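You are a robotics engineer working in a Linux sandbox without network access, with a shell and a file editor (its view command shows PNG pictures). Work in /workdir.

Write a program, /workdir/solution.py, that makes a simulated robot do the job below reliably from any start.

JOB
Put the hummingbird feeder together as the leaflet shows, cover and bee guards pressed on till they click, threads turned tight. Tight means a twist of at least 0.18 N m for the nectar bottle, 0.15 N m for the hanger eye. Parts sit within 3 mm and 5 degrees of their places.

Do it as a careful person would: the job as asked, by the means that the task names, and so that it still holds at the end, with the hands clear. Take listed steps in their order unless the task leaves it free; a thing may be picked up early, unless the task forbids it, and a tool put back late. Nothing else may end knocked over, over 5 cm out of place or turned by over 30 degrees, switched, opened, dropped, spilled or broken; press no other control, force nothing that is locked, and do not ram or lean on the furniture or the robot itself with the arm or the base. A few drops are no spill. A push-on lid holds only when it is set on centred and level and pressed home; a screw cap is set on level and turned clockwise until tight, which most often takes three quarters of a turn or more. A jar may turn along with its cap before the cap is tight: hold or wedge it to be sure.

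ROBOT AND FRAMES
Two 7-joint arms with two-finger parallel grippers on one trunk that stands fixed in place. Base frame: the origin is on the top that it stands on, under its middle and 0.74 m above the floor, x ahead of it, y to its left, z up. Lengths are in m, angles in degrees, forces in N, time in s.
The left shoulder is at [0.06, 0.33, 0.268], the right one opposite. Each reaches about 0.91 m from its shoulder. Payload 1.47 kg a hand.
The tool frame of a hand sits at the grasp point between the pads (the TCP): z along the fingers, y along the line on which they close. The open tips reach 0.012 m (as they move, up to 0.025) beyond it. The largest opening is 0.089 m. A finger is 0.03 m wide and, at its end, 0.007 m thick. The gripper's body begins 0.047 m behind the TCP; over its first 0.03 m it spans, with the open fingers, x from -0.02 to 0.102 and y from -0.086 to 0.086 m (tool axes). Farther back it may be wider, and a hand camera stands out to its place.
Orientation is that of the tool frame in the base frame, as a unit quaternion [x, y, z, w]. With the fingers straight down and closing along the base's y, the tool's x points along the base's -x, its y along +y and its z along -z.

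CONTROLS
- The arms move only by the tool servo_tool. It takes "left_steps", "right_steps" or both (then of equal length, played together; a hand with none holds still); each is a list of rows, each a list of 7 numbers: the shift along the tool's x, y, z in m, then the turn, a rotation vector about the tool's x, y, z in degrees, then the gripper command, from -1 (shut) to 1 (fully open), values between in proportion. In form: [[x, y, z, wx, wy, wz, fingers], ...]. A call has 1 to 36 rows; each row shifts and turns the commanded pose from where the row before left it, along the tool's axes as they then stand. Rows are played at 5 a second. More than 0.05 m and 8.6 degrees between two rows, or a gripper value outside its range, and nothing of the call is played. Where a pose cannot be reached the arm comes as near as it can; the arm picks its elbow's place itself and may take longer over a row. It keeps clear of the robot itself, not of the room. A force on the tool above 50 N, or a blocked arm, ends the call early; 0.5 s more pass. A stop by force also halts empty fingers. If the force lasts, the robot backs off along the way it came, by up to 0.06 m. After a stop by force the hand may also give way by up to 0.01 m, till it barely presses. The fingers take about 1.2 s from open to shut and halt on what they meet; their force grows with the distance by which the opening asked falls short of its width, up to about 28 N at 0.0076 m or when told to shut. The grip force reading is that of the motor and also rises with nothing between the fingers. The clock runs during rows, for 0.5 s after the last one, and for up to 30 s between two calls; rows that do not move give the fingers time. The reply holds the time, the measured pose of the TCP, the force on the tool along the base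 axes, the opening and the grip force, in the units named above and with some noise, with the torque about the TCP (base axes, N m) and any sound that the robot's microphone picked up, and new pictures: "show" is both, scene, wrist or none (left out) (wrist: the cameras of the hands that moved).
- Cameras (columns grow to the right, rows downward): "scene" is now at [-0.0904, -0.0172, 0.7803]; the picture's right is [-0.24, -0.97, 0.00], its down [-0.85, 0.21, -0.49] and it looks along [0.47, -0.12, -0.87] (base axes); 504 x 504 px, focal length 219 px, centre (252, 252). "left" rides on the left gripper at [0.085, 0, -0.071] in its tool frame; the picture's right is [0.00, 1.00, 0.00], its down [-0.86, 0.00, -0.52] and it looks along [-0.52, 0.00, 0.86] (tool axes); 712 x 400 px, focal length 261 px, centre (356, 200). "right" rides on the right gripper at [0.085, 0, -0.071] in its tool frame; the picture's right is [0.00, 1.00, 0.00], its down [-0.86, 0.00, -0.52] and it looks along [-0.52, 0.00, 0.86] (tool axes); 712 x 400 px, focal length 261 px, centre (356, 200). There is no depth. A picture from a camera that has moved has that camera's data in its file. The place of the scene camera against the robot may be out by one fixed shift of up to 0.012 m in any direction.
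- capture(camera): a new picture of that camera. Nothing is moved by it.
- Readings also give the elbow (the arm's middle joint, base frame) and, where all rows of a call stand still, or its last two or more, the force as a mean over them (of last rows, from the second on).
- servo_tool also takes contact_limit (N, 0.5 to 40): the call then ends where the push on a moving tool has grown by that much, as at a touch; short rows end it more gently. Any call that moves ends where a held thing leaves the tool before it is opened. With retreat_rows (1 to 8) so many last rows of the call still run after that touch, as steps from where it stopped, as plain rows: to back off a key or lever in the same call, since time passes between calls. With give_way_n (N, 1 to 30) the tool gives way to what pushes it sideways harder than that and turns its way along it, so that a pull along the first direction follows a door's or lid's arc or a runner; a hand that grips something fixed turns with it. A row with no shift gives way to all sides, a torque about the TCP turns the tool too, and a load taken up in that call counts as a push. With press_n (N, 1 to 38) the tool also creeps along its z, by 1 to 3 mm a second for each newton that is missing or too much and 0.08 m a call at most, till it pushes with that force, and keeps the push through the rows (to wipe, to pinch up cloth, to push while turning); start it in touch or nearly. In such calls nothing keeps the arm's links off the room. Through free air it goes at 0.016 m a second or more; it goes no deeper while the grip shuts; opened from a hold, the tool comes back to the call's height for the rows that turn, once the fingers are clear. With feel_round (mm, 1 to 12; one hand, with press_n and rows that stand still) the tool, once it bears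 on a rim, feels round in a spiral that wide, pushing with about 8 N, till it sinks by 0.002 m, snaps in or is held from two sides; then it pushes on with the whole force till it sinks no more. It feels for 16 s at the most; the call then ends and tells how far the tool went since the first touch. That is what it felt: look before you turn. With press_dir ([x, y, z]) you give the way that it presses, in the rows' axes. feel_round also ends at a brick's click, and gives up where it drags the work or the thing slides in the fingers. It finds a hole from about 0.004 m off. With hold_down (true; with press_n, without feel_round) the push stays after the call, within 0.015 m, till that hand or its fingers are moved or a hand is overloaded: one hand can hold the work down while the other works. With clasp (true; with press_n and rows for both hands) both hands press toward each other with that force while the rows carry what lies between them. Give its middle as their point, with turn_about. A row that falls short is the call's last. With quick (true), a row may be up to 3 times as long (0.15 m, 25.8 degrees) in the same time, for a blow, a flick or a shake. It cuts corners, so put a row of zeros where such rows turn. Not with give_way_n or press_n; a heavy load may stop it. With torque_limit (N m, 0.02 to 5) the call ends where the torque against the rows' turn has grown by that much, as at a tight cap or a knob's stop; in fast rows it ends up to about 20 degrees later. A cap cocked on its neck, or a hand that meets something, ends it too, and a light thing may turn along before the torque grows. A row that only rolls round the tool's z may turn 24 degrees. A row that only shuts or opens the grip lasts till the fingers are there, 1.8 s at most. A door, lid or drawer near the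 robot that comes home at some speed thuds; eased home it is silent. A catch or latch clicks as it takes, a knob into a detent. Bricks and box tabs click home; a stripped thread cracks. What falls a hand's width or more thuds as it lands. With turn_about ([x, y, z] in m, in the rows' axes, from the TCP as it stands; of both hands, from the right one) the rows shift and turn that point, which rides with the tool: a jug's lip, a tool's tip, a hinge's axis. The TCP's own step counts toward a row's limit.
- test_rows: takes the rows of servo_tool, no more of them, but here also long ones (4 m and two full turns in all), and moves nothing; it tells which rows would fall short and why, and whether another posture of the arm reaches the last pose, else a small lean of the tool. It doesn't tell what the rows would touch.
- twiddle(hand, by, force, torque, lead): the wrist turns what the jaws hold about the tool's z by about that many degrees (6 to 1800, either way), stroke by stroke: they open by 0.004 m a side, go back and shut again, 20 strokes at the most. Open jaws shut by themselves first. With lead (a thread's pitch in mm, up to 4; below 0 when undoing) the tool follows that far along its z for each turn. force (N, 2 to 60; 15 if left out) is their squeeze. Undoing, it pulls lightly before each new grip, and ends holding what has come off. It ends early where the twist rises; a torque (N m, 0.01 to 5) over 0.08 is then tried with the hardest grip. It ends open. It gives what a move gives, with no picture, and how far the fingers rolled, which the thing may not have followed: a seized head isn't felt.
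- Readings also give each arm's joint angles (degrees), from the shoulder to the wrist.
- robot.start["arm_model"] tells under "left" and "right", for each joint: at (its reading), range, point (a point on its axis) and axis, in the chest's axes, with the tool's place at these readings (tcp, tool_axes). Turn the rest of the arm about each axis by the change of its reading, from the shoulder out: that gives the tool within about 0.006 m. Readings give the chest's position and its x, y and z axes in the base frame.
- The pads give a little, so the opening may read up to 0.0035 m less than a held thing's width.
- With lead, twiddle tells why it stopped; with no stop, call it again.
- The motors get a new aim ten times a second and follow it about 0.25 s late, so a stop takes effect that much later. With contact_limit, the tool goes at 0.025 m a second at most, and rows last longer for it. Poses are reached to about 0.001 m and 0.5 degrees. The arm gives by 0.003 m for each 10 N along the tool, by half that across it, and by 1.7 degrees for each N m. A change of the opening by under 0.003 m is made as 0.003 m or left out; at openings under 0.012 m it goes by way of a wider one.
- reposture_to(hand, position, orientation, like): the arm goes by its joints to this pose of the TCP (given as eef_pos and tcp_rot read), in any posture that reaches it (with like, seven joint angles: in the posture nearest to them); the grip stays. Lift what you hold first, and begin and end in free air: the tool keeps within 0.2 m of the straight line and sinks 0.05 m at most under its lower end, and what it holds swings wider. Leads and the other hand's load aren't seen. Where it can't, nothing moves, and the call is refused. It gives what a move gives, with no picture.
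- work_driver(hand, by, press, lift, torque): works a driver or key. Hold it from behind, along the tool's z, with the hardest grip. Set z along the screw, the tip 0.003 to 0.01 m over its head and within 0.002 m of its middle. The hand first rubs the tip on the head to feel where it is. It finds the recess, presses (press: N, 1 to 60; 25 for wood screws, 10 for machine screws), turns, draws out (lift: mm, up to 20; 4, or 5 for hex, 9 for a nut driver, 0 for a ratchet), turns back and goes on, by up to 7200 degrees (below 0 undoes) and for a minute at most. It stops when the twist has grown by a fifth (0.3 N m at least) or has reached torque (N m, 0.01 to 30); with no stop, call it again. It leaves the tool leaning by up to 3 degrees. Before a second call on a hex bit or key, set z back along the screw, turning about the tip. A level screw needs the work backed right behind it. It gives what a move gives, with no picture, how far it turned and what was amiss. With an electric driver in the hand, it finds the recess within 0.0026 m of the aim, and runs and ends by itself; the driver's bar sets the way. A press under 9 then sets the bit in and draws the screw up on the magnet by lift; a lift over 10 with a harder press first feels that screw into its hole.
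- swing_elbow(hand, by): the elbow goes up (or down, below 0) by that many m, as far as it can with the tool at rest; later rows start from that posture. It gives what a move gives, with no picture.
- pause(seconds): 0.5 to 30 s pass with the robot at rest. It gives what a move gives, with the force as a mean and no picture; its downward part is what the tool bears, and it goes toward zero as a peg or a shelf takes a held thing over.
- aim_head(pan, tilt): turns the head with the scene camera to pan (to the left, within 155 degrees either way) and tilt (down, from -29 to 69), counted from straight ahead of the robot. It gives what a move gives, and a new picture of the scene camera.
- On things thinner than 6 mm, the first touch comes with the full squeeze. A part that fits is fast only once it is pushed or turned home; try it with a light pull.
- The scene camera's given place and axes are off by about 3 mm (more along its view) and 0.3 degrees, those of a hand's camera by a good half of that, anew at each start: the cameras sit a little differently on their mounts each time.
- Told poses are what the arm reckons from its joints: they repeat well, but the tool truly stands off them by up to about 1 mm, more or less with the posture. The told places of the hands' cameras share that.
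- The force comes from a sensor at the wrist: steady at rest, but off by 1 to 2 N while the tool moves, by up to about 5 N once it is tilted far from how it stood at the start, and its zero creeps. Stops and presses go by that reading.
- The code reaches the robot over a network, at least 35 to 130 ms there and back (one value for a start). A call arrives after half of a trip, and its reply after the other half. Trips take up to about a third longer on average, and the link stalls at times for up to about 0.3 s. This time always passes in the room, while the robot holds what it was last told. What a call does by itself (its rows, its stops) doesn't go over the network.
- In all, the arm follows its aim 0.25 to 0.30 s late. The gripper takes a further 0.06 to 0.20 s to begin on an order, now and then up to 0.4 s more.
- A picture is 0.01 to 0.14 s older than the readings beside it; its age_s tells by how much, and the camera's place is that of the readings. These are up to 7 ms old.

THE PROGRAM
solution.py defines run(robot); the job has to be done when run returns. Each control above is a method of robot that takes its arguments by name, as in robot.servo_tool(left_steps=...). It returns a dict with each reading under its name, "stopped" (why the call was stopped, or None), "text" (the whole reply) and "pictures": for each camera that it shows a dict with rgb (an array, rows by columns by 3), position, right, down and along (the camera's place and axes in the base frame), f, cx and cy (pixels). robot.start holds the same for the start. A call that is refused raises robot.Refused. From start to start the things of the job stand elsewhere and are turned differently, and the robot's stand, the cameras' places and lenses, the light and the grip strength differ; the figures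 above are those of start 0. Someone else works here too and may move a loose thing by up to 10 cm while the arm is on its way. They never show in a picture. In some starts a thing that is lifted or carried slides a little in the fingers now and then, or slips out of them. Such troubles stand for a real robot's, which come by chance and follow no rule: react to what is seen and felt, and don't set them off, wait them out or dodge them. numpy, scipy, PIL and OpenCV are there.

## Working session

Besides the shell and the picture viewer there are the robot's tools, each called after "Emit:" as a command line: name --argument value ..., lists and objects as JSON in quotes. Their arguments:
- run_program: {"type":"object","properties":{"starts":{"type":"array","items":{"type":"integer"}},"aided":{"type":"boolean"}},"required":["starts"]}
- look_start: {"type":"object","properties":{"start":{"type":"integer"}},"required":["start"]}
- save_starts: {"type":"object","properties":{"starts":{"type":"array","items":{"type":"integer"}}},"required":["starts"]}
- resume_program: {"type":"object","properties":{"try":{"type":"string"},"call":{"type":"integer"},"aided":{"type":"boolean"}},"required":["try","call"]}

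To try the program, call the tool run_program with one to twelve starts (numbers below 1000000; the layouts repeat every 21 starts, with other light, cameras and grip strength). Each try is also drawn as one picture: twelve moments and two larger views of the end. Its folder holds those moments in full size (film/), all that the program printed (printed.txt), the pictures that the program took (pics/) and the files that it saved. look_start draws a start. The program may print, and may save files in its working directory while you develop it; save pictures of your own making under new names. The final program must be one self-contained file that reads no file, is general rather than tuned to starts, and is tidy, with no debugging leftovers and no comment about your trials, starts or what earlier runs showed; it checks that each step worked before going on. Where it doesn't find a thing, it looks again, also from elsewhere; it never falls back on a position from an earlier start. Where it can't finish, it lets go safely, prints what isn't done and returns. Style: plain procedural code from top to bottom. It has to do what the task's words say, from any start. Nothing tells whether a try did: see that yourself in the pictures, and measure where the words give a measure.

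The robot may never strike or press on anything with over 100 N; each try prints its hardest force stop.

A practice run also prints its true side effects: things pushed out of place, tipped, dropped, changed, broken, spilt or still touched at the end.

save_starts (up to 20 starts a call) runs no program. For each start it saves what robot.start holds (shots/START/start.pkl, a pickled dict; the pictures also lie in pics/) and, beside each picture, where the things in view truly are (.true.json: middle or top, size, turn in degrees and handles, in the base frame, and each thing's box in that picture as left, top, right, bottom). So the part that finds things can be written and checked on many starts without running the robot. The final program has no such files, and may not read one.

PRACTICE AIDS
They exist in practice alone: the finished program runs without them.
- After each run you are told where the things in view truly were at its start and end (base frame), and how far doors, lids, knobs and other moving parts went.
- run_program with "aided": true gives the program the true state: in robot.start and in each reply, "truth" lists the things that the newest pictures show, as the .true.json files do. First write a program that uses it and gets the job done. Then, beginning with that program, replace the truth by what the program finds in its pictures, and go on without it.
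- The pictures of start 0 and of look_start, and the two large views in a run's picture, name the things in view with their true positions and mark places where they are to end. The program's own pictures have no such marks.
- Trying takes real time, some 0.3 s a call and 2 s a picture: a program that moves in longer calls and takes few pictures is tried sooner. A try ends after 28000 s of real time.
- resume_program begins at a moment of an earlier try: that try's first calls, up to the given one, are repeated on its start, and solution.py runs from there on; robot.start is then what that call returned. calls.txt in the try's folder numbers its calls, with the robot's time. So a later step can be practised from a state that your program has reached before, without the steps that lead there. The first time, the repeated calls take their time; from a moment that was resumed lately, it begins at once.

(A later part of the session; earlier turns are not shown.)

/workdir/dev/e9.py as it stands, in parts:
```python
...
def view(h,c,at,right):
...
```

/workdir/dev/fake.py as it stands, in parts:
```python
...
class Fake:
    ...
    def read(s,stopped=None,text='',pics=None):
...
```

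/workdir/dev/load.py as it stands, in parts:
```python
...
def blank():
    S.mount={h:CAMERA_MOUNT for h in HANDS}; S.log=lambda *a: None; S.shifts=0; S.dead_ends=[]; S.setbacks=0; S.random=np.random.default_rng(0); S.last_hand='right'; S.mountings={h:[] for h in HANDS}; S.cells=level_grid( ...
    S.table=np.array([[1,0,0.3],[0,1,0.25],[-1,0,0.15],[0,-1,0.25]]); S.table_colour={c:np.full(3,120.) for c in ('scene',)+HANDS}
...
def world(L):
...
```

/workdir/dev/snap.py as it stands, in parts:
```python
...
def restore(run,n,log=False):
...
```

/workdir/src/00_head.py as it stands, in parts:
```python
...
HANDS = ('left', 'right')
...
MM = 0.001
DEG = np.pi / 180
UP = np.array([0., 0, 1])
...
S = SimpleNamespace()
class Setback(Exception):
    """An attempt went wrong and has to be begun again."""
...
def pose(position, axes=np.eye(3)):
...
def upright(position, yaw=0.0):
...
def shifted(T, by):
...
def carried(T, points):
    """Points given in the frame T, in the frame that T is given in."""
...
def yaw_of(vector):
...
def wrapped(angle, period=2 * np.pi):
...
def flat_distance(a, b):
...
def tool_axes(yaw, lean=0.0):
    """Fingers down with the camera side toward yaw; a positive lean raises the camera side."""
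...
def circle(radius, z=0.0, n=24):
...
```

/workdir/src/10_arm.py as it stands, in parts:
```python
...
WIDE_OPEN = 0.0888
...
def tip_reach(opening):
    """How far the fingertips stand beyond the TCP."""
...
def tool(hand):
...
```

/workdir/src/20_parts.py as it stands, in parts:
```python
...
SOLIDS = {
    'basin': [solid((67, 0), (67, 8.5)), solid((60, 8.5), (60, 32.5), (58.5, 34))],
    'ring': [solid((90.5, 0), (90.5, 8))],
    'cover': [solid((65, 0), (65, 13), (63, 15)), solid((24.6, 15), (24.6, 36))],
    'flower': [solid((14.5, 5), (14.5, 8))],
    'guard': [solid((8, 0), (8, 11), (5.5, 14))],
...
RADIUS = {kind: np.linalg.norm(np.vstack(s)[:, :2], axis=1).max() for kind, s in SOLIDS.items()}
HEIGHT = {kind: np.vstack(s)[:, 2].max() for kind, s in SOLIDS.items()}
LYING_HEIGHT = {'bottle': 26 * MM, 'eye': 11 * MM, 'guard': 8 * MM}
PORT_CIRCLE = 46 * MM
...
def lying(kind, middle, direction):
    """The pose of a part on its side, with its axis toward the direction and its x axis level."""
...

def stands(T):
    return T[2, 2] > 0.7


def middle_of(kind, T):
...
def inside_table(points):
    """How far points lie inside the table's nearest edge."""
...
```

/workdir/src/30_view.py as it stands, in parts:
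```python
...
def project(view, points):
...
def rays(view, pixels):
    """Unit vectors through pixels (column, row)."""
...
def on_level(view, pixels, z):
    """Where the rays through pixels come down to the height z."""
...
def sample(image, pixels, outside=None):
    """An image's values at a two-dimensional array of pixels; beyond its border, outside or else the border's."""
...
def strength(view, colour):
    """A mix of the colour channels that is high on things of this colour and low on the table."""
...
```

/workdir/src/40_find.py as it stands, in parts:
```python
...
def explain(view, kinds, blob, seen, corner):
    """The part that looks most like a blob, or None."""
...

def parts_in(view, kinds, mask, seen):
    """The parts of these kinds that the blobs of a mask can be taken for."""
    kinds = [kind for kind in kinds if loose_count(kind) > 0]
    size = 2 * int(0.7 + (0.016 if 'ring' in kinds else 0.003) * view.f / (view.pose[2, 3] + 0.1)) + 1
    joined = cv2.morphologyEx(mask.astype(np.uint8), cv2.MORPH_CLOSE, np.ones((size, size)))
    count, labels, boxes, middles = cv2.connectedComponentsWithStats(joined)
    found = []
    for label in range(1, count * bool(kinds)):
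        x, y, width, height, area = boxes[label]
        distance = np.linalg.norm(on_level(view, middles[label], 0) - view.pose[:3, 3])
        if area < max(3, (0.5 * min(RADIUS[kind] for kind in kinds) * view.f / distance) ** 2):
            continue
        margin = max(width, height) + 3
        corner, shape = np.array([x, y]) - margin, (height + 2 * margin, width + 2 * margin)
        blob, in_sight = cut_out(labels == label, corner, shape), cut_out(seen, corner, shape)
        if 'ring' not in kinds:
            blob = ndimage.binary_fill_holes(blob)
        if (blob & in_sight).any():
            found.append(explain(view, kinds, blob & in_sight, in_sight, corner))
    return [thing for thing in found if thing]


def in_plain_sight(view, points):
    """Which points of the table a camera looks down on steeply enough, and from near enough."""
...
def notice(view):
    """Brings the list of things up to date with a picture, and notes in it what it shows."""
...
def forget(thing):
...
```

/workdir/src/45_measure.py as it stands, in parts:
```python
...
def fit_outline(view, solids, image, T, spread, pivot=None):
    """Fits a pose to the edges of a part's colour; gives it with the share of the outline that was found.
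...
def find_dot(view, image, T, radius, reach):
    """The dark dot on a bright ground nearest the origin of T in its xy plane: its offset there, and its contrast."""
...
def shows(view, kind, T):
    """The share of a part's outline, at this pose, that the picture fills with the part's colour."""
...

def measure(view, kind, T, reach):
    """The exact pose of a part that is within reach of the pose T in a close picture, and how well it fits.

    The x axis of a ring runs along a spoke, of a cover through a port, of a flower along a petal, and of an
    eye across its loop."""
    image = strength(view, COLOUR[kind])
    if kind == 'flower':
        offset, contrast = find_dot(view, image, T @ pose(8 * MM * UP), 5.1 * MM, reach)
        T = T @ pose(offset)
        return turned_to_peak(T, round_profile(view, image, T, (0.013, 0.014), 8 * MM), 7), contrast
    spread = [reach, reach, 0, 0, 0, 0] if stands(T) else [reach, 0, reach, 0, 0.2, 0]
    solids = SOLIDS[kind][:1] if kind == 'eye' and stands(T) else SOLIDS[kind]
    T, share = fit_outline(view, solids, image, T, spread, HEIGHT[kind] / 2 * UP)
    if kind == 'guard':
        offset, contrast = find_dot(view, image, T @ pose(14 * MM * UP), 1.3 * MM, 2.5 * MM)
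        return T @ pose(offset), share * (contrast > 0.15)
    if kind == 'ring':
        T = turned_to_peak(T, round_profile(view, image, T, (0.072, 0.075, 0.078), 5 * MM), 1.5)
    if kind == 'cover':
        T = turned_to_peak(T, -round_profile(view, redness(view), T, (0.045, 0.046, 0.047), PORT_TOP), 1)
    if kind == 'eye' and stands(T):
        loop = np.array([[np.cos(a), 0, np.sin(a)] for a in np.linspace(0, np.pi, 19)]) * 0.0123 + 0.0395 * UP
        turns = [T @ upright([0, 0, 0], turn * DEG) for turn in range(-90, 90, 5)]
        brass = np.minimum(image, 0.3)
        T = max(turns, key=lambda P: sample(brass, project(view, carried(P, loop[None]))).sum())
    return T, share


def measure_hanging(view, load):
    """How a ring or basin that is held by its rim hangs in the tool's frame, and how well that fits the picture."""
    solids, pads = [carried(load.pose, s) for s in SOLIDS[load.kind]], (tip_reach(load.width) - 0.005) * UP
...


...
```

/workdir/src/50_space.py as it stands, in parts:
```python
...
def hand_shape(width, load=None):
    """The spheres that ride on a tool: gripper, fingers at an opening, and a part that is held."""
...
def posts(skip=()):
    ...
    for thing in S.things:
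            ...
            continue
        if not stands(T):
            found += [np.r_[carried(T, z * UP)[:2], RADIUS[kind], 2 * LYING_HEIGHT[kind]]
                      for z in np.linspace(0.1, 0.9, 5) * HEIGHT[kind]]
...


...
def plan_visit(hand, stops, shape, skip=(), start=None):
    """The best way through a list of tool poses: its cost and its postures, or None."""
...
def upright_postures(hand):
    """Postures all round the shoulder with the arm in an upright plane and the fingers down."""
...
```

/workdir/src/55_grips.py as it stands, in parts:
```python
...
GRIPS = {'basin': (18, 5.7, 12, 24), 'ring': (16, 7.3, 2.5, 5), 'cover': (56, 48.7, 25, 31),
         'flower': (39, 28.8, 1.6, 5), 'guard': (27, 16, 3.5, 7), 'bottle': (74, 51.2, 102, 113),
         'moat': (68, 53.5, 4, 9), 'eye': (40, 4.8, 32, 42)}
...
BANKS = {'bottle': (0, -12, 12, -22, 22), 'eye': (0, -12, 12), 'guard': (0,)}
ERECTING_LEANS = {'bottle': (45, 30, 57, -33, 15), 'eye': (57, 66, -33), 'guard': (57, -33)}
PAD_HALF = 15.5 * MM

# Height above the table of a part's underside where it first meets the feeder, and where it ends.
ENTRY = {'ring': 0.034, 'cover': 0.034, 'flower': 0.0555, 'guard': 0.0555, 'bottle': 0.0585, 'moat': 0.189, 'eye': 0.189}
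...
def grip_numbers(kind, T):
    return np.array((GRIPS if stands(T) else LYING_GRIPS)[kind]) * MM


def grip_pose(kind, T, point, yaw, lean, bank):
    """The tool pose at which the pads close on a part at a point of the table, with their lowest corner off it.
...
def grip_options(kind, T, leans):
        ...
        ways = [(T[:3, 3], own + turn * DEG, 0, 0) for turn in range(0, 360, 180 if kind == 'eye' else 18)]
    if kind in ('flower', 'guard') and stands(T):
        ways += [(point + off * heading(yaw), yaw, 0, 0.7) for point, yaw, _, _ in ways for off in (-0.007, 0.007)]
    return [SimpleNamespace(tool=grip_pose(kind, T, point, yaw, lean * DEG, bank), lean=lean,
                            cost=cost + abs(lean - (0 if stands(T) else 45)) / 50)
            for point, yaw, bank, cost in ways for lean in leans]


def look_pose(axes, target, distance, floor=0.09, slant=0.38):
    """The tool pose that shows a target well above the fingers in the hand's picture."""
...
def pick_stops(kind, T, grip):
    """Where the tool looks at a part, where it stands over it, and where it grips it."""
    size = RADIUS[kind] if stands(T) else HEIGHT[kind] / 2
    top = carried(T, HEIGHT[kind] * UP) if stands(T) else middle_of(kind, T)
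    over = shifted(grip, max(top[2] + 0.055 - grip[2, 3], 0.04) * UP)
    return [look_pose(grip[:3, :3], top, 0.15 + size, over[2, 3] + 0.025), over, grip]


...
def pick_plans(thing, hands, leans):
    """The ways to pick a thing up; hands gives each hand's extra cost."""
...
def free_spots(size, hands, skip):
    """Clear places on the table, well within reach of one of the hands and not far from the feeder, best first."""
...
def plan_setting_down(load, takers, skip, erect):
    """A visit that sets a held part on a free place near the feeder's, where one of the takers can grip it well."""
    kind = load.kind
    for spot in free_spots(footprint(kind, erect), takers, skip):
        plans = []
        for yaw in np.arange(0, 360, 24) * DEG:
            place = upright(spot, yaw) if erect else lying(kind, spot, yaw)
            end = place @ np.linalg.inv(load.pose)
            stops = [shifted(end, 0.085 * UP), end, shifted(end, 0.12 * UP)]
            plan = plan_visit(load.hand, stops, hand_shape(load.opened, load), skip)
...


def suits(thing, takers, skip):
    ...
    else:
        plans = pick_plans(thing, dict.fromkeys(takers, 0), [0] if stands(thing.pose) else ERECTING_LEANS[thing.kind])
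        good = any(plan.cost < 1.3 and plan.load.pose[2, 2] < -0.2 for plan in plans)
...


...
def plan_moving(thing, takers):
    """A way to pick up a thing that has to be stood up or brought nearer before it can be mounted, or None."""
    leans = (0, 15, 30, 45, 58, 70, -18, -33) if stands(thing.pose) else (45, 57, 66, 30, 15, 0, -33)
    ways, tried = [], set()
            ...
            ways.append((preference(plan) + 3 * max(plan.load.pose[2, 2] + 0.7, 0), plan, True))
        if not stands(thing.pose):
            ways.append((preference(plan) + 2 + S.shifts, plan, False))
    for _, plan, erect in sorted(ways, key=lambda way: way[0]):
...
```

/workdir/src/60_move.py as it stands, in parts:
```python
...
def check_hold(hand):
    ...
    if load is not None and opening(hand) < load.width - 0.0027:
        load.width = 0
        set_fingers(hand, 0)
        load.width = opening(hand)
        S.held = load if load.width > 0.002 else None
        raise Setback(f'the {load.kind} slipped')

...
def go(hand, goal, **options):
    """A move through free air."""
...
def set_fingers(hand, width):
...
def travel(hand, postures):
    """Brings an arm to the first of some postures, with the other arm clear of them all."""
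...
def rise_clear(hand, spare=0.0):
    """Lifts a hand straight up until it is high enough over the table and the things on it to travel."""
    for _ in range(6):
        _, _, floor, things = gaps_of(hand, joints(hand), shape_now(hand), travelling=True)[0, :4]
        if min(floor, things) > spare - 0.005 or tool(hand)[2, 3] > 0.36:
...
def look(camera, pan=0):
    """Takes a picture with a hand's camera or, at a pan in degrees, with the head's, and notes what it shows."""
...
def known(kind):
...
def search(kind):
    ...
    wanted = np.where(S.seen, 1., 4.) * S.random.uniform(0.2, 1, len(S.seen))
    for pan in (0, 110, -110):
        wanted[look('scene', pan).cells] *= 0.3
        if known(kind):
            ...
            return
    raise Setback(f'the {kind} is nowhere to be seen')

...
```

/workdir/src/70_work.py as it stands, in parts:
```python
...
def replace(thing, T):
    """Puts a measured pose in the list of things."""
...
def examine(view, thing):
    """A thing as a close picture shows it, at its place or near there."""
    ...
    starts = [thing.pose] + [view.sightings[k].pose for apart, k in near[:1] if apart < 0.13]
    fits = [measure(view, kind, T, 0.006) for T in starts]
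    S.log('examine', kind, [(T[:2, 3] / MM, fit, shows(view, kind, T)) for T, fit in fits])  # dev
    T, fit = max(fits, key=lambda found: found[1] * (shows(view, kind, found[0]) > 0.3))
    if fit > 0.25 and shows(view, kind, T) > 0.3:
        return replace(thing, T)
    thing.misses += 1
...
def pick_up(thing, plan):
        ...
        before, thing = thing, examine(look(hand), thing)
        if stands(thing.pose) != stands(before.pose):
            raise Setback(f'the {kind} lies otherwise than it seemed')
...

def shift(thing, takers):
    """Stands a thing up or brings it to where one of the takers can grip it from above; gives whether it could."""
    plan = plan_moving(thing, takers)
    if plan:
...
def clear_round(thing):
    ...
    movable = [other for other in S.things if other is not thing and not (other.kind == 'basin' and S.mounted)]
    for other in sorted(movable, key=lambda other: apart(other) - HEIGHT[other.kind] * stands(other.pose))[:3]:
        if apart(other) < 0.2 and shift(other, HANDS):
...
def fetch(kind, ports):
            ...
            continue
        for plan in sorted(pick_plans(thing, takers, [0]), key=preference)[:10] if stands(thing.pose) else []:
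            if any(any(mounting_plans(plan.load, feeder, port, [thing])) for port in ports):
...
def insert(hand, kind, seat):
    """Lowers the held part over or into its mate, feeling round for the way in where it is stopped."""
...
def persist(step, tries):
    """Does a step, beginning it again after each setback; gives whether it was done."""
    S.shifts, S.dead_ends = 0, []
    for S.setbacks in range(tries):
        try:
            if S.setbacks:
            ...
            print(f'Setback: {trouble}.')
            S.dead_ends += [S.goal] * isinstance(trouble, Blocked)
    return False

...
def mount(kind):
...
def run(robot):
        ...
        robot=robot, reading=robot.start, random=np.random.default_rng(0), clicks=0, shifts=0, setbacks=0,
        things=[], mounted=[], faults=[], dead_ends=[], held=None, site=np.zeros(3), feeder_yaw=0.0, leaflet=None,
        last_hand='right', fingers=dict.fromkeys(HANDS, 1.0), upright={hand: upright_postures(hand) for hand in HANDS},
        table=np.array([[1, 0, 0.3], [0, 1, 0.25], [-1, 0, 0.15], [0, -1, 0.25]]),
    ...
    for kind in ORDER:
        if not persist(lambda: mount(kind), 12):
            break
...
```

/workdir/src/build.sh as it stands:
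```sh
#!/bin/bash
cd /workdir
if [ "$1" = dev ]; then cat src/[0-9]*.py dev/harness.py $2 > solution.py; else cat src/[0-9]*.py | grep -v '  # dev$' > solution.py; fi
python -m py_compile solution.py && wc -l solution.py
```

View /workdir/tmp/v1.png

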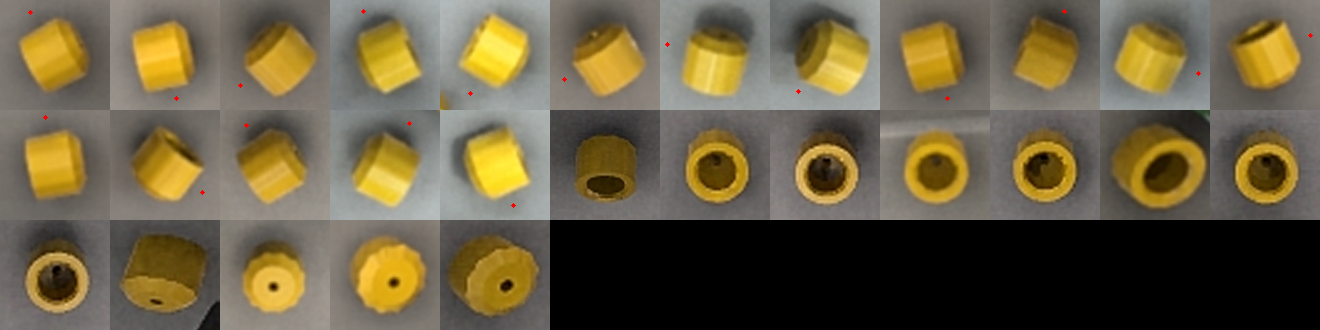

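```bash
cd /workdir; cat > tmp/e4.py <<'E'
import sys; sys.path.insert(0,'dev'); from ed import *
rep("LYING_HEIGHT = {'bottle': 26 * MM, 'eye': 11 * MM, 'guard': 8 * MM}","LYING_HEIGHT = {'bottle': 26 * MM, 'eye': 11 * MM, 'guard': 8 * MM, 'flower': 14 * MM}")
rep('''def stands(T):
    return T[2, 2] > 0.7
''','''def stance(T):
    """1 for a part that stands upright, 0 for one on its side, -1 for one that stands on its head."""
    return round(T[2, 2])
''')
rep("if not stands(T):\n            found +=","if not stance(T):\n            found +=")
rep("(GRIPS if stands(T) else","(GRIPS if stance(T) else")
rep("    if not stands(T):\n        for (rank","    if not stance(T):\n        for (rank")
rep("'guard') and stands(T):","'guard') and stance(T):")
rep("(0 if stands(T) else 45)","(0 if stance(T) > 0 else 45)")
rep('''    size = RADIUS[kind] if stands(T) else HEIGHT[kind] / 2
    top = carried(T, HEIGHT[kind] * UP) if stands(T) else middle_of(kind, T)
''','''    size = RADIUS[kind] if stance(T) else HEIGHT[kind] / 2
    top = middle_of(kind, T) + abs(stance(T)) * HEIGHT[kind] / 2 * UP
''')
rep("[0] if stands(thing.pose) else ERECTING_LEANS[thing.kind])","[0] if stance(thing.pose) else ERECTING_LEANS[thing.kind])")
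rep("-18, -33) if stands(thing.pose) else (45,","-18, -33) if stance(thing.pose) > 0 else (45,")
rep("        if not stands(thing.pose):\n            ways","        if stance(thing.pose) < 1:\n            ways")
rep("if stands(thing.pose) != stands(before.pose):","if stance(thing.pose) != stance(before.pose):")
rep("HEIGHT[other.kind] * stands(other.pose))","HEIGHT[other.kind] * (stance(other.pose) > 0))")
rep("[:10] if stands(thing.pose) else []:","[:10] if stance(thing.pose) > 0 else []:")
rep("0, 0, 0] if stands(T) else","0, 0, 0] if stance(T) else")
rep("if kind == 'eye' and stands(T) else SOLIDS[kind]","if kind == 'eye' and stance(T) else SOLIDS[kind]")
rep("    if kind == 'eye' and stands(T):","    if kind == 'eye' and stance(T):")
rep('''    if kind == 'guard':
        offset, contrast = find_dot(view, image, T @ pose(14 * MM * UP), 1.3 * MM, 2.5 * MM)
        return T @ pose(offset), share * (contrast > 0.15)
''','''    if kind == 'guard' and stance(T) > 0:
        offset, contrast = find_dot(view, image, T @ pose(14 * MM * UP), 1.3 * MM, 2.5 * MM)
        return T @ pose(offset), share * (contrast > 0.15)
    if kind == 'guard' and T[:3, 2] @ rays(view, project(view, T[:3, 3])) > 0.3:
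        bore, rim = (sample(view.rgb[..., 0], project(view, carried(T, circle(r)[None]))) for r in (0.003, 0.0065))
        share *= 1 if np.median(bore) < 0.8 * np.median(rim) else 0.3
''')
rep('''def measure_hanging(''','''def tumbled(T):
    """The ways in which a guard may rest at about the place of this pose."""
    middle = middle_of('guard', T) * [1, 1, 0]
    return ([upright(middle), pose(middle + HEIGHT['guard'] * UP, np.diag([1., -1, -1]))]
            + [lying('guard', middle, turn * DEG) for turn in range(0, 360, 30)])


def measure_hanging(''')
rep('''    fits = [measure(view, kind, T, 0.006) for T in starts]
''','''    fits = [measure(view, kind, T, 0.006) for T in starts]
    if kind == 'guard' and not any(fit > 0.85 and stance(T) > 0 for T, fit in fits):
        start = max(starts, key=lambda T: shows(view, kind, T) + 0.3 * (T is thing.pose))
        fits += [measure(view, kind, T, 0.006) for T in tumbled(start)]
''')
rep('''            place = upright(spot, yaw) if erect else lying(kind, spot, yaw)
''','''            place = upright(spot, yaw) if erect else lying(kind, spot, yaw) @ tool_uppermost
''')
rep('''    kind = load.kind
    for spot in free_spots(''','''    kind, tool_uppermost = load.kind, upright([0, 0, 0], -np.pi / 2 - yaw_of(load.pose[2]))
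    for spot in free_spots(''')
E
python tmp/e4.py; grep -n "stands(" src/*.py | head; sed -n 1,36p src/30_view.py | grep -A8 "def rays"; cat > tmp/t_g.py <<'E'
exec(open('/workdir/dev/snap.py').read())
from collections import Counter
D=pickle.load(open('/workdir/tmp/gd.pkl','rb')); res=Counter(); ims=[]; errs=[]; rng=np.random.default_rng(0); t0=time.time(); dirs={}
for run,k,kind,t in D:
    if kind!='guard': continue
    v=restore(run,k); p=np.array(t['centre']); u=project(v,p); d=np.linalg.norm(v.pose[:3,3]-p)
    if not((np.abs(u/v.centre-1)<0.85).all() and not v.hidden[int(u[1]),int(u[0])] and d<0.24 and v.pose[2,3]>0.6*d): continue
    S.things=[]; notice(v); c=[x for x in S.things if flat_distance(x.pose[:3,3],p)<0.02]; true=1-round(t['tilt']/90)
    if not c or c[0].kind!='guard': res[true,'coarse '+(c[0].kind if c else 'none')]+=1; continue
    try: T=examine(v,c[0]).pose
    except Setback: res[true,'none']+=1; T=None
    if T is not None:
        res[true,stance(T)]+=1
        if stance(T)==true:
            errs.append((true,flat_distance(middle_of('guard',T),p)/MM,abs(wrapped(yaw_of(T[:3,2])-(t['yaw']+90)*DEG,np.pi))/DEG*(true==0)))
            if true==0: dirs.setdefault((run[-2:],t['yaw']),[]).append(round(wrapped(yaw_of(T[:3,2])-t['yaw']*DEG)/DEG))
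            continue
    h=0.015*v.f/d; M=np.array([[55/h,0,55-u[0]*55/h],[0,55/h,55-u[1]*55/h]]); ims.append(cv2.warpAffine(v.raw,M,(110,110),flags=cv2.INTER_CUBIC))
print(sorted(res.items(),key=str),time.time()-t0); e=np.array(errs)
for s in (1,0,-1): print(s,np.percentile(e[e[:,0]==s,1:],[50,90,100],axis=0).T.round(1).tolist())
print(dirs)
if ims: cv2.imwrite('/workdir/tmp/v1.png',np.hstack(ims[:13])[...,::-1])
E
python tmp/t_g.py
```

```text
def rays(view, pixels):
    """Unit vectors through pixels (column, row)."""
    d = (pixels - view.centre) / view.f @ view.pose[:3, :2].T + view.pose[:3, 2]
    return d / np.linalg.norm(d, axis=-1, keepdims=True)


def on_level(view, pixels, z):
    """Where the rays through pixels come down to the height z."""
    d = rays(view, np.asarray(pixels, float))
[((-1, 'coarse none'), 1), ((-1, -1), 32), ((-1, 0), 16), ((-1, 1), 6), ((0, 0), 46), ((1, 'coarse eye'), 2), ((1, 0), 9), ((1, 1), 89)] 92.74856042861938
1 [[0.6, 1.0, 1.4], [0.0, 0.0, 0.0]]
0 [[0.7, 1.5, 2.5], [1.5, 84.4, 87.1]]
-1 [[0.4, 0.8, 1.2], [0.0, 0.0, 0.0]]
{('t3', -124.0): [-90, -90, -87, -89, -92, -91, -93, -94, -90, -4, -87], ('t3', 1.0): [88, 89, 91, 89, 89, 174], ('t3', 137.0): [-90, -85, -95, -177, -89], ('11', 34.0): [85, 92, 88, 92, 4, 176, 89, 89, 89, 89, 85, 90], ('11', 173.0): [-91, -90, 85, -88, -94, -88], ('14', -127.0): [-89, -89, -88, -93, -5, -90]}
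```

```bash
cd /workdir; cat > tmp/t_g2.py <<'E'
exec(open('/workdir/dev/snap.py').read())
D=pickle.load(open('/workdir/tmp/gd.pkl','rb')); R=[]; C=[]
for run,k,kind,t in D:
    if kind!='guard': continue
    v=restore(run,k); p=np.array(t['centre']); u=project(v,p); d=np.linalg.norm(v.pose[:3,3]-p)
    if not((np.abs(u/v.centre-1)<0.85).all() and not v.hidden[int(u[1]),int(u[0])] and d<0.24 and v.pose[2,3]>0.6*d): continue
    true=1-round(t['tilt']/90); img=strength(v,'yellow'); out=[]
    for T in tumbled(upright(p*[1,1,0]+[0.001,-0.001,0])):
        spread=[0.006,0.006,0,0,0,0] if stance(T) else [0.006,0,0.006,0,0.2,0]
        T,sh=fit_outline(v,SOLIDS['guard'],img,T,spread,0.007*UP); out.append((T,sh))
    c=np.round(u).astype(int)-30; w=SimpleNamespace(f=v.f,centre=v.centre-c,pose=v.pose,rgb=cv2.warpAffine(v.rgb,np.array([[1.,0,-c[0]],[0,1,-c[1]]]),(60,60)))
    C.append((true,t,w,out,run[-2:]))
pickle.dump(C,open('/workdir/tmp/gc.pkl','wb'))
E
python tmp/t_g2.py; cat > tmp/t_g3.py <<'E'
exec(open('/workdir/dev/load.py').read())
C=pickle.load(open('/workdir/tmp/gc.pkl','rb')); R=[]; dirs={}
def red(v,T,pts): return sample(v.rgb[...,0],project(v,carried(T,pts)))
def even(v,T):
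    a=np.array([circle(0.0078,z,36) for z in np.linspace(0.0015,0.0095,7)]); n=(a[0]*[1,1,0]/0.0078)@T[:3,:3].T; f=n@rays(v,project(v,T[:3,3]))<-0.35
    s=red(v,T,a)[:,f]; return 1-s.var(axis=0).mean()/s.var()
for true,t,v,out,run in C:
    T=out[1][0]; b,r=red(v,T,circle(0.003)[None]),red(v,T,circle(0.0063)[None]); ratio=np.percentile(b,70)/np.percentile(r,25)
    dot=find_dot(v,strength(v,'yellow'),out[0][0]@pose(0.014*UP),0.0013,0.0025)[1]
    ly=[(sh,even(v,T),T) for T,sh in out[2:]]; sh,ev,T=max(ly,key=lambda x:x[0]*(0.5+0.5*x[1]))
    R.append((true,out[0][1],dot,out[1][1],ratio,sh,ev,sh*(0.5+0.5*ev)))
    if true==0: dirs.setdefault((run,t['yaw']),[]).append(round(wrapped(yaw_of(T[:3,2])-t['yaw']*DEG)/DEG))
R=np.array(R); print('upshare dot invshare ratio lyshare even lyscore')
for s in (1,-1,0): print(s); print(np.percentile(R[R[:,0]==s,1:],[0,5,50,95,100],axis=0).round(2))
print(dirs)
E
python tmp/t_g3.py
```

```text
upshare dot invshare ratio lyshare even lyscore
1
[[0.65 0.13 0.64 1.02 0.62 0.27 0.47]
 [0.67 0.26 0.75 1.06 0.69 0.42 0.52]
 [0.96 0.52 0.98 1.2  0.81 0.6  0.66]
 [1.   0.87 1.   1.43 1.   0.77 0.78]
 [1.   0.92 1.   1.65 1.   0.89 0.85]]
-1
[[0.51 0.   0.5  0.21 0.57 0.47 0.48]
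 [0.7  0.   0.67 0.23 0.69 0.53 0.6 ]
 [0.91 0.03 0.91 0.38 0.82 0.77 0.72]
 [1.   0.32 1.   0.51 0.98 0.83 0.77]
 [1.   0.55 1.   0.54 1.   0.85 0.79]]
0
[[0.62 0.   0.49 1.12 0.9  0.81 0.87]
 [0.64 0.   0.57 1.16 0.92 0.93 0.9 ]
 [0.79 0.   0.77 1.32 1.   0.99 0.98]
 [0.95 0.01 0.91 1.51 1.   1.   1.  ]
 [1.   0.01 1.   1.65 1.   1.   1.  ]]
{('t3', -124.0): [-90, -90, -91, -89, -89, -91, -93, -88, -90, 85, -87], ('t3', 1.0): [90, 89, 92, 90, 90, -92], ('t3', 137.0): [-90, -85, -95, -177, -89], ('11', 34.0): [87, 92, 89, 92, 93, 176, 89, 89, 90, 89, 85, 90], ('11', 173.0): [-91, -90, -90, -88, -94, -89], ('14', -127.0): [-90, -89, -88, -92, -92, -90]}
```

```bash
cd /workdir; cat > tmp/e5.py <<'E'
import sys; sys.path.insert(0,'dev'); from ed import *
rep('''    if kind == 'guard' and stance(T) > 0:
        offset, contrast = find_dot(view, image, T @ pose(14 * MM * UP), 1.3 * MM, 2.5 * MM)
        return T @ pose(offset), share * (contrast > 0.15)
    if kind == 'guard' and T[:3, 2] @ rays(view, project(view, T[:3, 3])) > 0.3:
        bore, rim = (sample(view.rgb[..., 0], project(view, carried(T, circle(r)[None]))) for r in (0.003, 0.0065))
        share *= 1 if np.median(bore) < 0.8 * np.median(rim) else 0.3
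''','')
rep('''def tumbled(T):
    """The ways in which a guard may rest at about the place of this pose."""
    middle = middle_of('guard', T) * [1, 1, 0]
    return ([upright(middle), pose(middle + HEIGHT['guard'] * UP, np.diag([1., -1, -1]))]
            + [lying('guard', middle, turn * DEG) for turn in range(0, 360, 30)])


''','')
rep('''    if kind == 'guard' and not any(fit > 0.85 and stance(T) > 0 for T, fit in fits):
        start = max(starts, key=lambda T: shows(view, kind, T) + 0.3 * (T is thing.pose))
        fits += [measure(view, kind, T, 0.006) for T in tumbled(start)]
''','')
rep('''    spread = [reach, reach, 0, 0, 0, 0] if stance(T) else [reach, 0, reach, 0, 0.2, 0]
    solids = SOLIDS[kind][:1] if kind == 'eye' and stance(T) else SOLIDS[kind]
    T, share = fit_outline(view, solids, image, T, spread, HEIGHT[kind] / 2 * UP)
''','''    if kind == 'guard':
        return measure_guard(view, image, T, reach)
    T, share = fit_resting(view, image, kind, T, reach)
''')
rep('''def measure(view, kind, T, reach):''','''def fit_resting(view, image, kind, T, reach):
    """Fits the outline of a part that rests on the table."""
    spread = [reach, reach, 0, 0, 0, 0] if stance(T) else [reach, 0, reach, 0, 0.2, 0]
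    solids = SOLIDS[kind][:1] if kind == 'eye' and stance(T) else SOLIDS[kind]
    return fit_outline(view, solids, image, T, spread, HEIGHT[kind] / 2 * UP)


def measure_guard(view, image, T, reach):
    """A guard is on its head if it shows its bore, upright if it shows its dot, and else lies along its flutes."""
    def red(P, points):
        return sample(view.rgb[..., 0], project(view, carried(P, points)))

    def merit(P, share):
        facing = circle(1, 0, 36) @ P[:3, :3].T @ rays(view, project(view, P[:3, 3])) < -0.35
        wall = red(P, np.array([circle(0.0078, z, 36)[facing] for z in np.linspace(0.0015, 0.0095, 7)]))
        return share * (1 - wall.var(axis=0).mean() / (wall.var() + 1e-9))

    T, share = fit_resting(view, image, 'guard', upright(middle_of('guard', T) * [1, 1, 0]), reach)
    top = T @ pose(HEIGHT['guard'] * UP)
    if np.percentile(red(top, circle(0.003)[None]), 70) < 0.78 * np.percentile(red(top, circle(0.0063)[None]), 25):
        return top @ np.diag([1., -1, -1, 1]), share
    offset, contrast = find_dot(view, image, top, 1.3 * MM, 2.5 * MM)
    if contrast > 0.1 or share < 0.25:
        return T @ pose(offset), share
    fits = [fit_resting(view, image, 'guard', lying('guard', T[:3, 3], k * 20 * DEG), reach / 2) for k in range(18)]
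    P, share = max(fits, key=lambda fit: merit(*fit))
    return P, share * (merit(P, share) > 0.6)


def measure(view, kind, T, reach):''')
E
python tmp/e5.py; python tmp/t_g.py
```

```text
[((-1, 'coarse none'), 1), ((-1, 'none'), 10), ((-1, -1), 41), ((-1, 0), 2), ((-1, 1), 1), ((0, 0), 46), ((1, 'coarse eye'), 2), ((1, 1), 98)] 90.16834950447083
1 [[0.6, 1.0, 1.4], [0.0, 0.0, 0.0]]
0 [[0.7, 1.5, 2.3], [0.9, 4.8, 87.1]]
-1 [[1.3, 1.9, 2.4], [0.0, 0.0, 0.0]]
{('t3', -124.0): [-90, -90, -90, -89, -91, -91, -93, -93, -90, 87, -87], ('t3', 1.0): [90, 89, 92, 90, 89, -6], ('t3', 137.0): [-90, -85, -95, -177, -91], ('11', 34.0): [90, 91, 90, 85, 95, -5, 90, 89, 90, 90, 85, 90], ('11', 173.0): [-90, -90, -89, -88, -94, -89], ('14', -127.0): [-90, -89, -89, -92, -92, -90]}
```

```bash
cd /workdir; cat > tmp/e5.py <<'E'
import sys; sys.path.insert(0,'dev'); from ed import *
rep('''    T, share = fit_resting(view, image, 'guard', upright(middle_of('guard', T) * [1, 1, 0]), reach)
    top = T @ pose(HEIGHT['guard'] * UP)
    if np.percentile(red(top, circle(0.003)[None]), 70) < 0.78 * np.percentile(red(top, circle(0.0063)[None]), 25):
        return top @ np.diag([1., -1, -1, 1]), share
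    offset, contrast = find_dot(view, image, top, 1.3 * MM, 2.5 * MM)
''','''    place, top = upright(middle_of('guard', T) * [1, 1, 0]), pose(HEIGHT['guard'] * UP)
    T, share = fit_resting(view, image, 'guard', place @ top @ np.diag([1., -1, -1, 1]), reach)
    if np.percentile(red(T, circle(0.003)[None]), 70) < 0.78 * np.percentile(red(T, circle(0.0063)[None]), 25):
        return T, share
    T, share = fit_resting(view, image, 'guard', place, reach)
    offset, contrast = find_dot(view, image, T @ top, 1.3 * MM, 2.5 * MM)
''')
E
python tmp/e5.py; python - <<'E'
s=open('/workdir/tmp/t_g.py').read()
s=s.replace("            continue\n    h=","            if errs[-1][2]<30: continue\n            print([(round(wrapped(yaw_of(P[:3,2])-t['yaw']*DEG)/DEG),round(sh,2)) for P,sh in [fit_resting(v,strength(v,'yellow'),'guard',lying('guard',p,(t['yaw']+j*90)*DEG),0.003) for j in range(4)]])\n    h=")
s=s.replace("    if kind!='guard': continue\n","    if kind!='guard' or t['tilt']<5: continue\n").replace("for s in (1,0,-1)","for s in (0,-1)")
open('/workdir/tmp/t_g.py','w').write(s)
E
python tmp/t_g.py
```

```text
[(-5, np.float64(0.96)), (89, np.float64(0.83)), (175, np.float64(1.0)), (-92, np.float64(0.96))]
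[(4, np.float64(0.83)), (90, np.float64(0.75)), (-177, np.float64(1.0)), (-89, np.float64(0.85))]
[(-4, np.float64(0.89)), (91, np.float64(0.83)), (175, np.float64(0.93)), (-91, np.float64(0.78))]
[((-1, 'coarse none'), 1), ((-1, -1), 54), ((0, 0), 46)] 45.373833894729614
0 [[0.7, 1.5, 2.3], [0.9, 4.8, 87.1]]
-1 [[0.4, 0.8, 1.2], [0.0, 0.0, 0.0]]
{('t3', -124.0): [-90, -90, -90, -89, -91, -91, -93, -93, -90, 87, -87], ('t3', 1.0): [90, 89, 92, 90, 89, -6], ('t3', 137.0): [-90, -85, -95, -177, -91], ('11', 34.0): [90, 91, 90, 85, 95, -5, 90, 89, 90, 90, 85, 90], ('11', 173.0): [-90, -90, -89, -88, -94, -89], ('14', -127.0): [-90, -89, -89, -92, -92, -90]}
```

View /workdir/tmp/v1.png

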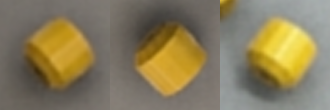

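```bash
cd /workdir; cat > tmp/t_g3.py <<'E'
exec(open('/workdir/dev/load.py').read())
C=pickle.load(open('/workdir/tmp/gc.pkl','rb'))
def red(v,T,pts): return sample(v.rgb[...,0],project(v,carried(T,pts)))
def rough(v,T):
    f=circle(1,0,36)@T[:3,:3].T@rays(v,project(v,T[:3,3]))<-0.4
    s=red(v,T,np.array([circle(0.0078,z,36)[f] for z in np.linspace(0.0015,0.0095,7)])); return np.median(s.std(axis=0))/s.mean()
X=[(true,t,run,[(sh,rough(v,T),T) for T,sh in out[2:]]) for true,t,v,out,run in C]
for w in (5,10,20):
    dirs={}; sc={1:[],0:[],-1:[]}
    for true,t,run,ly in X:
        sh,r,T=max(ly,key=lambda x:x[0]-w*x[1]); sc[true].append(sh-w*r)
        if true==0: dirs.setdefault((run,t['yaw']),[]).append(round(wrapped(yaw_of(T[:3,2])-t['yaw']*DEG)/DEG))
    print(w,[x for d in dirs.values() for x in d if abs(x-np.median(d))>15],{k:np.percentile(a,[0,50,100]).round(2).tolist() for k,a in sc.items()})
E
python tmp/t_g3.py
```

```text
5 [85, -92, -177, -94] {1: [0.15, 0.6, 0.81], 0: [0.78, 0.93, 0.97], -1: [-0.84, -0.06, 0.32]}
10 [85, -92, -94, -86] {1: [-0.37, 0.38, 0.68], 0: [0.68, 0.88, 0.95], -1: [-2.45, -0.88, -0.11]}
20 [87, -92, -92, -86] {1: [-1.26, -0.02, 0.53], 0: [0.4, 0.76, 0.9], -1: [-5.66, -2.48, -0.96]}
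```

```bash
cd /workdir; cat > tmp/e6.py <<'E'
import sys; sys.path.insert(0,'dev'); from ed import *
rep("P[:3, 3])) < -0.35","P[:3, 3])) < -0.4")
rep("        return share * (1 - wall.var(axis=0).mean() / (wall.var() + 1e-9))","        return share - 10 * np.median(wall.std(axis=0)) / (wall.mean() + 0.01)")
rep('''def parts_in(view, kinds, mask, seen):''','''def flower_on_edge(view, pixel, area):
    """A white speck near where a flower has fallen is taken for that flower on its edge."""
    spot = on_level(view, pixel, 0.02)
    distance = np.linalg.norm(spot - view.pose[:3, 3])
    sized = 60 < area * (distance / view.f / MM) ** 2 < 600
    if sized and flat_distance(spot, S.falls['flower']) < 0.15 and in_plain_sight(view, spot):
        return SimpleNamespace(kind='flower', pose=lying('flower', spot, 0), trust=1 / distance, misses=0)


def parts_in(view, kinds, mask, seen):''')
rep('''            found.append(explain(view, kinds, blob & in_sight, in_sight, corner))
''','''            found.append(explain(view, kinds, blob & in_sight, in_sight, corner))
            if not found[-1] and 'flower' in kinds and 'flower' in S.falls:
                found.append(flower_on_edge(view, middles[label], area))
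''')
rep('''        S.held = load if load.width > 0.002 else None
''','''        if load.width < 0.002:
            S.held, S.falls[load.kind] = None, place
''')
rep('''        load.width = 0
        set_fingers''','''        load.width, place = 0, tool(hand)[:3, 3]
        set_fingers''')
rep('''    for pan in (0, 110, -110):
        wanted[look''','''    if kind in S.falls:
        wanted *= 1 + 30 * np.exp(-(flat_distance(S.cells, S.falls[kind]) / 0.15) ** 2)
    for pan in (0, 110, -110):
        wanted[look''')
rep("faults=[], dead_ends=[], held=None,","faults=[], dead_ends=[], falls={}, held=None,")
rep('''def shift(thing, takers):
    """Stands a thing up or brings it to where one of the takers can grip it from above; gives whether it could."""
''','''def topple(flower):
    """Brushes a flower off its edge with the shut fingers; gives whether there was a way to."""
    middle, plans = middle_of('flower', flower.pose), []
    for hand, yaw in product(HANDS, S.random.uniform(0, 2 * np.pi, 8)):
        axes = tool_axes(yaw)
        start, end = (pose(middle + (0.007 + tip_reach(0)) * UP + way * axes[:, 1], axes) for way in (-0.04, 0.025))
        stops = [shifted(start, 0.07 * UP), start, end, shifted(end, 0.07 * UP), look_pose(axes, middle, 0.2)]
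        plans.append(plan_visit(hand, stops, hand_shape(0), [flower]))
    for plan in sorted(filter(None, plans), key=preference)[:1]:
        forget(flower)
        travel(plan.hand, plan.postures)
        set_fingers(plan.hand, 0)
        for stop in plan.stops[1:]:
            go(plan.hand, stop, step=0.005, contact_limit=6)
        set_fingers(plan.hand, WIDE_OPEN)
        look(plan.hand)
    return any(plans)


def shift(thing, takers):
    """Stands a thing up or brings it to where one of the takers can grip it from above; gives whether it could."""
    if thing.kind == 'flower' and not stance(thing.pose):
        return topple(thing)
''')
rep('''    for S.setbacks in range(tries):
        try:''','''    S.setbacks = 0
    while S.setbacks < tries:
        try:''')
rep('''            S.dead_ends += [S.goal] * isinstance(trouble, Blocked)
''','''            S.setbacks += 1
            if isinstance(trouble, Blocked):
                S.dead_ends.append(S.goal)
''')
rep('''    S.shifts, S.dead_ends = 0, []
    S.setbacks = 0
''','''    S.setbacks, S.shifts, S.dead_ends = 0, 0, []
''')
rep('''    raise Setback(f'the {kind} is nowhere to be seen')''','''    S.setbacks += 2
    raise Setback(f'the {kind} is nowhere to be seen')''')
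rep("    for _ in range(6):\n        feeder, thing","    for _ in range(7):\n        feeder, thing")
rep("persist(lambda: mount(kind), 12)","persist(lambda: mount(kind), 15)")
rep("last_hand='right', fingers","last_hand='right', goal=('right', np.zeros(7)), fingers")
E
python tmp/e6.py; sed -i 's/S.dead_ends=\[\];/S.dead_ends=[]; S.falls={};/' dev/load.py; cat > tmp/t_flip.py <<'E'
exec(open('/workdir/dev/snap.py').read())
for L in (3,5,11,14,8):
    world(L); S.cells=S.cells[inside_table(S.cells)>0.01]; S.seen=np.ones(len(S.cells),bool); S.upright={h:upright_postures(h) for h in HANDS}; S.site=known('basin')[0].pose[:3,3]
    rng=np.random.default_rng(L)
    for g in known('guard')[:3]:
        p=g.pose[:3,3].copy(); old=g.pose; out=[]
        for name,T in (('inv',pose(p+0.014*UP,np.diag([1.,-1,-1]))),('lie',lying('guard',p,rng.uniform(0,7)))):
            g.pose=T; t0=time.time(); pl=plan_moving(g,HANDS); out.append((name,pl and (pl.hand[0],pl.lean,pl.erect,round(float(pl.cost),1)),round(time.time()-t0,1)))
        g.pose=old; print(L,p[:2],out)
E
python tmp/t_flip.py
```

```text
3 [ 0.604 -0.327] [('inv', None, 11.3), ('lie', ('r', 15, False, 0.8), 3.7)]
3 [ 0.621 -0.384] [('inv', None, 10.0), ('lie', ('r', 45, False, 0.5), 5.2)]
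3 [ 0.513 -0.481] [('inv', None, 10.5), ('lie', ('r', 45, False, 0.6), 3.8)]
5 [0.467 0.084] [('inv', None, 19.4), ('lie', ('r', 45, False, 0.4), 6.7)]
5 [0.254 0.152] [('inv', None, 21.3), ('lie', ('r', 15, False, 0.8), 6.8)]
5 [0.403 0.063] [('inv', None, 20.9), ('lie', ('l', 45, False, 0.4), 5.1)]
11 [ 0.714 -0.241] [('inv', None, 11.9), ('lie', ('r', 30, False, 0.6), 0.1)]
11 [ 0.545 -0.362] [('inv', None, 19.1), ('lie', ('r', 30, False, 0.9), 8.4)]
11 [ 0.574 -0.064] [('inv', None, 29.4), ('lie', ('r', 15, False, 0.8), 6.8)]
14 [ 0.514 -0.163] [('inv', None, 28.5), ('lie', ('r', 45, False, 0.3), 8.4)]
14 [0.381 0.192] [('inv', None, 34.5), ('lie', ('r', 30, False, 0.5), 7.1)]
14 [ 0.656 -0.064] [('inv', None, 24.0), ('lie', ('r', 45, False, 0.5), 9.0)]
8 [0.412 0.261] [('inv', None, 19.2), ('lie', ('r', 30, False, 1.0), 5.3)]
8 [0.335 0.304] [('inv', None, 21.3), ('lie', ('r', 30, False, 1.1), 9.4)]
8 [0.149 0.088] [('inv', None, 22.6), ('lie', ('r', 15, False, 0.8), 1.4)]
```

```bash
cd /workdir; cat > tmp/e7.py <<'E'
import sys; sys.path.insert(0,'dev'); from ed import *
rep('''            end = place @ np.linalg.inv(load.pose)
            stops = [shifted(end, 0.085''','''            end = shifted(place @ np.linalg.inv(load.pose), (kind == 'guard') * GUARD_DROP * UP)
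            stops = [shifted(end, 0.085''')
rep('''PAD_HALF = 15.5 * MM
''','''PAD_HALF = 15.5 * MM
GUARD_DROP = 8 * MM  # leaning fingers meet the table before a guard between them does
''')
rep("'guard': (57, -33)}","'guard': (76, 68)}")
rep('''    return [SimpleNamespace(tool=grip_pose(kind, T, point, yaw, lean * DEG, bank), lean=lean,
                            cost=cost + abs(lean - (0 if stance(T) > 0 else 45)) / 50)
''','''    best = 0 if stance(T) > 0 else ERECTING_LEANS[kind][0]
    return [SimpleNamespace(tool=grip_pose(kind, T, point, yaw, lean * DEG, bank), lean=lean,
                            cost=cost + abs(lean - best) / 50)
''')
rep("ERECTING_LEANS = {'bottle': (45, 30, 57, -33, 15), 'eye': (57, 66, -33),","ERECTING_LEANS = {'bottle': (45, 30, 57, -33, 15), 'eye': (45, 57, 66, -33),")
rep("if kind in ('flower', 'guard') and stance(T):","if kind in ('flower', 'guard') and stance(T) > 0:")
rep('''    leans = (0, 15, 30, 45, 58, 70, -18, -33) if stance(thing.pose) > 0 else (45, 57, 66, 30, 15, 0, -33)
''','''    leans = (0, 15, 30, 45, 58, 70, -18, -33) if stance(thing.pose) > 0 else {*ERECTING_LEANS[thing.kind], 66, 30, 15, 0}
''')
rep('''        plans = pick_plans(thing, dict.fromkeys(takers, 0), [0] if stance(thing.pose) else ERECTING_LEANS[thing.kind])
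''','''        leans = [0] if stance(thing.pose) else [lean for lean in ERECTING_LEANS[thing.kind] if lean != 45 or thing.kind != 'eye']
        plans = pick_plans(thing, dict.fromkeys(takers, 0), leans)
''') if 0 else None
rep("'eye': (45, 57, 66, -33),","'eye': (57, 66, -33),")
E
python tmp/e7.py; python tmp/t_flip.py
```

```text
3 [ 0.604 -0.327] [('inv', ('r', 66, False, 1.1), 3.3), ('lie', ('r', 15, False, 1.4), 2.6)]
3 [ 0.621 -0.384] [('inv', ('r', 66, False, 0.9), 0.6), ('lie', ('r', 30, False, 1.2), 2.7)]
3 [ 0.513 -0.481] [('inv', ('r', 66, False, 0.9), 0.7), ('lie', ('r', 30, False, 1.2), 3.0)]
5 [0.467 0.084] [('inv', ('l', 76, False, 1.0), 9.4), ('lie', ('r', 30, False, 1.1), 4.5)]
5 [0.254 0.152] [('inv', ('l', 76, False, 1.0), 7.8), ('lie', ('r', 15, False, 1.4), 4.5)]
5 [0.403 0.063] [('inv', ('r', 66, False, 1.7), 12.5), ('lie', ('l', 66, False, 0.9), 4.7)]
11 [ 0.714 -0.241] [('inv', ('r', 66, False, 1.1), 3.3), ('lie', ('r', 30, False, 1.2), 1.1)]
11 [ 0.545 -0.362] [('inv', ('r', 66, False, 0.9), 3.4), ('lie', ('r', 66, True, 1.8), 0.1)]
11 [ 0.574 -0.064] [('inv', ('r', 66, False, 1.3), 3.3), ('lie', ('r', 15, False, 1.4), 3.9)]
14 [ 0.514 -0.163] [('inv', ('r', 66, False, 0.9), 2.5), ('lie', ('r', 30, False, 1.2), 3.2)]
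14 [0.381 0.192] [('inv', ('l', 68, False, 0.8), 1.8), ('lie', ('r', 30, False, 1.1), 4.5)]
14 [ 0.656 -0.064] [('inv', ('r', 66, False, 1.1), 2.0), ('lie', ('r', 66, True, 1.7), 1.6)]
8 [0.412 0.261] [('inv', ('l', 68, False, 0.9), 5.7), ('lie', ('l', 66, True, 2.4), 0.2)]
8 [0.335 0.304] [('inv', ('l', 66, False, 1.1), 1.7), ('lie', ('l', 66, True, 1.1), 0.2)]
8 [0.149 0.088] [('inv', ('r', 76, False, 1.3), 4.3), ('lie', ('r', 15, False, 1.5), 2.3)]
```

```bash
cd /workdir; cat > tmp/inj.py <<'E'

def survey(_s=survey):
    _s()
    S.falls['flower']=np.array([0.66,-0.21,0.1])
E
src/build.sh dev tmp/inj.py; tail -2 runs/024_start3/calls.txt; tail -1 runs/024_start5/calls.txt
```

```text
2290 solution.py
299 401.6 s capture
300 402.6 s servo_tool
315 424.9 s servo_tool
```

Emit:
resume_program --try "024_start3" --call 300 --aided true

```text
start 3: the program ran to its end; ended at 3492 s after 1995 calls; force stops 1, the hardest at 50 N; side effects: none; picture: runs/025_start3/film.png
truly, at the start (base frame, m): feeder basin middle [0.213, -0.46, 0.017], turned -147.0 degrees; perch ring middle [0.291, -0.127, 0.006], turned -160.0 degrees; feeder flower middle [-0.017, -0.201, 0.004], turned -123.0 degrees; feeder flower middle [0.055, -0.206, 0.004], turned 166.0 degrees; feeder flower middle [0.174, -0.238, 0.004], turned -11.0 degrees; feeder flower middle [0.129, -0.052, 0.004], turned -179.0 degrees; feeder flower middle [0.306, -0.346, 0.004], turned -160.0 degrees; ant moat middle [0.092, 0.057, 0.007], turned 51.0 degrees; feeder cover middle [0.474, -0.274, 0.018], turned -165.0 degrees; bee guard middle [0.604, -0.327, 0.007], turned -18.0 degrees; bee guard middle [0.621, -0.384, 0.007], turned -19.0 degrees; bee guard middle [0.513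, -0.481, 0.007], turned 41.0 degrees; bee guard middle [0.346, -0.51, 0.007], turned -71.0 degrees; bee guard middle [0.407, -0.504, 0.007], turned -138.0 degrees; nectar bottle middle [0.697, -0.621, 0.026], turned -161.0 degrees; hanger eye middle [0.492, -0.742, 0.011], turned -78.0 degrees
truly, at the end (base frame, m): feeder basin middle [0.626, -0.504, 0.017], turned 141.0 degrees; perch ring middle [0.626, -0.504, 0.014], turned -161.0 degrees; feeder flower middle [0.644, -0.547, 0.042], turned 16.0 degrees; feeder flower middle [0.588, -0.48, 0.042], turned -160.0 degrees; feeder flower middle [0.591, -0.533, 0.042], turned 90.0 degrees; feeder flower middle [0.637, -0.46, 0.042], turned 99.0 degrees; feeder flower middle [0.672, -0.501, 0.042], turned -160.0 degrees; ant moat middle [0.157, 0.058, 0.007], turned 56.0 degrees; feeder cover middle [0.626, -0.504, 0.041], turned -158.0 degrees; bee guard middle [0.591, -0.534, 0.053], turned -9.0 degrees; bee guard middle [0.644, -0.546, 0.053], turned 145.0 degrees; bee guard middle [0.509, -0.517, 0.008], turned 1.0 degrees; bee guard middle [0.587, -0.48, 0.053], turned 145.0 degrees; nectar bottle middle [0.55, -0.325, 0.076], turned 128.0 degrees; hanger eye middle [0.492, -0.742, 0.011], turned -78.0 degrees; leaflet middle [0.497, 0.057, 0.133], turned -39.0 degrees
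Setback: the grip on the flower is 0 mm wide.
Setback: the right arm did not get through.
Setback: the right arm did not get through.
Setback: the right arm did not get through.
Setback: the right arm did not get through.
Setback: the right arm did not get through.
Setback: the right arm did not get through.
Setback: the guard lies otherwise than it seemed.
Setback: the guard lies otherwise than it seemed.
Setback: the fingers came down on something at the guard.
Setback: the guard lies otherwise than it seemed.
Setback: no place to set the guard down.
Setback: the guard lies otherwise than it seemed.
Setback: the guard lies otherwise than it seemed.
Setback: the fingers came down on something at the guard.
Setback: the guard lies otherwise than it seemed.
Setback: the guard needs another grip.
Setback: the guard cannot be gripped from above.
Setback: the guard cannot be gripped from above.
Setback: the guard cannot be gripped from above.
Setback: the guard cannot be gripped from above.
Setback: the guard cannot be gripped from above.
Setback: the guard cannot be gripped from above.
Setback: the guard cannot be gripped from above.
Setback: the guard cannot be gripped from above.
Setback: the guard cannot be gripped from above.
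Setback: the guard cannot be gripped from above.
Setback: the guard cannot be gripped from above.
Not done: guard, bottle, moat, eye
t 3492.4 calls 1995 pics 255 cpu 157
```

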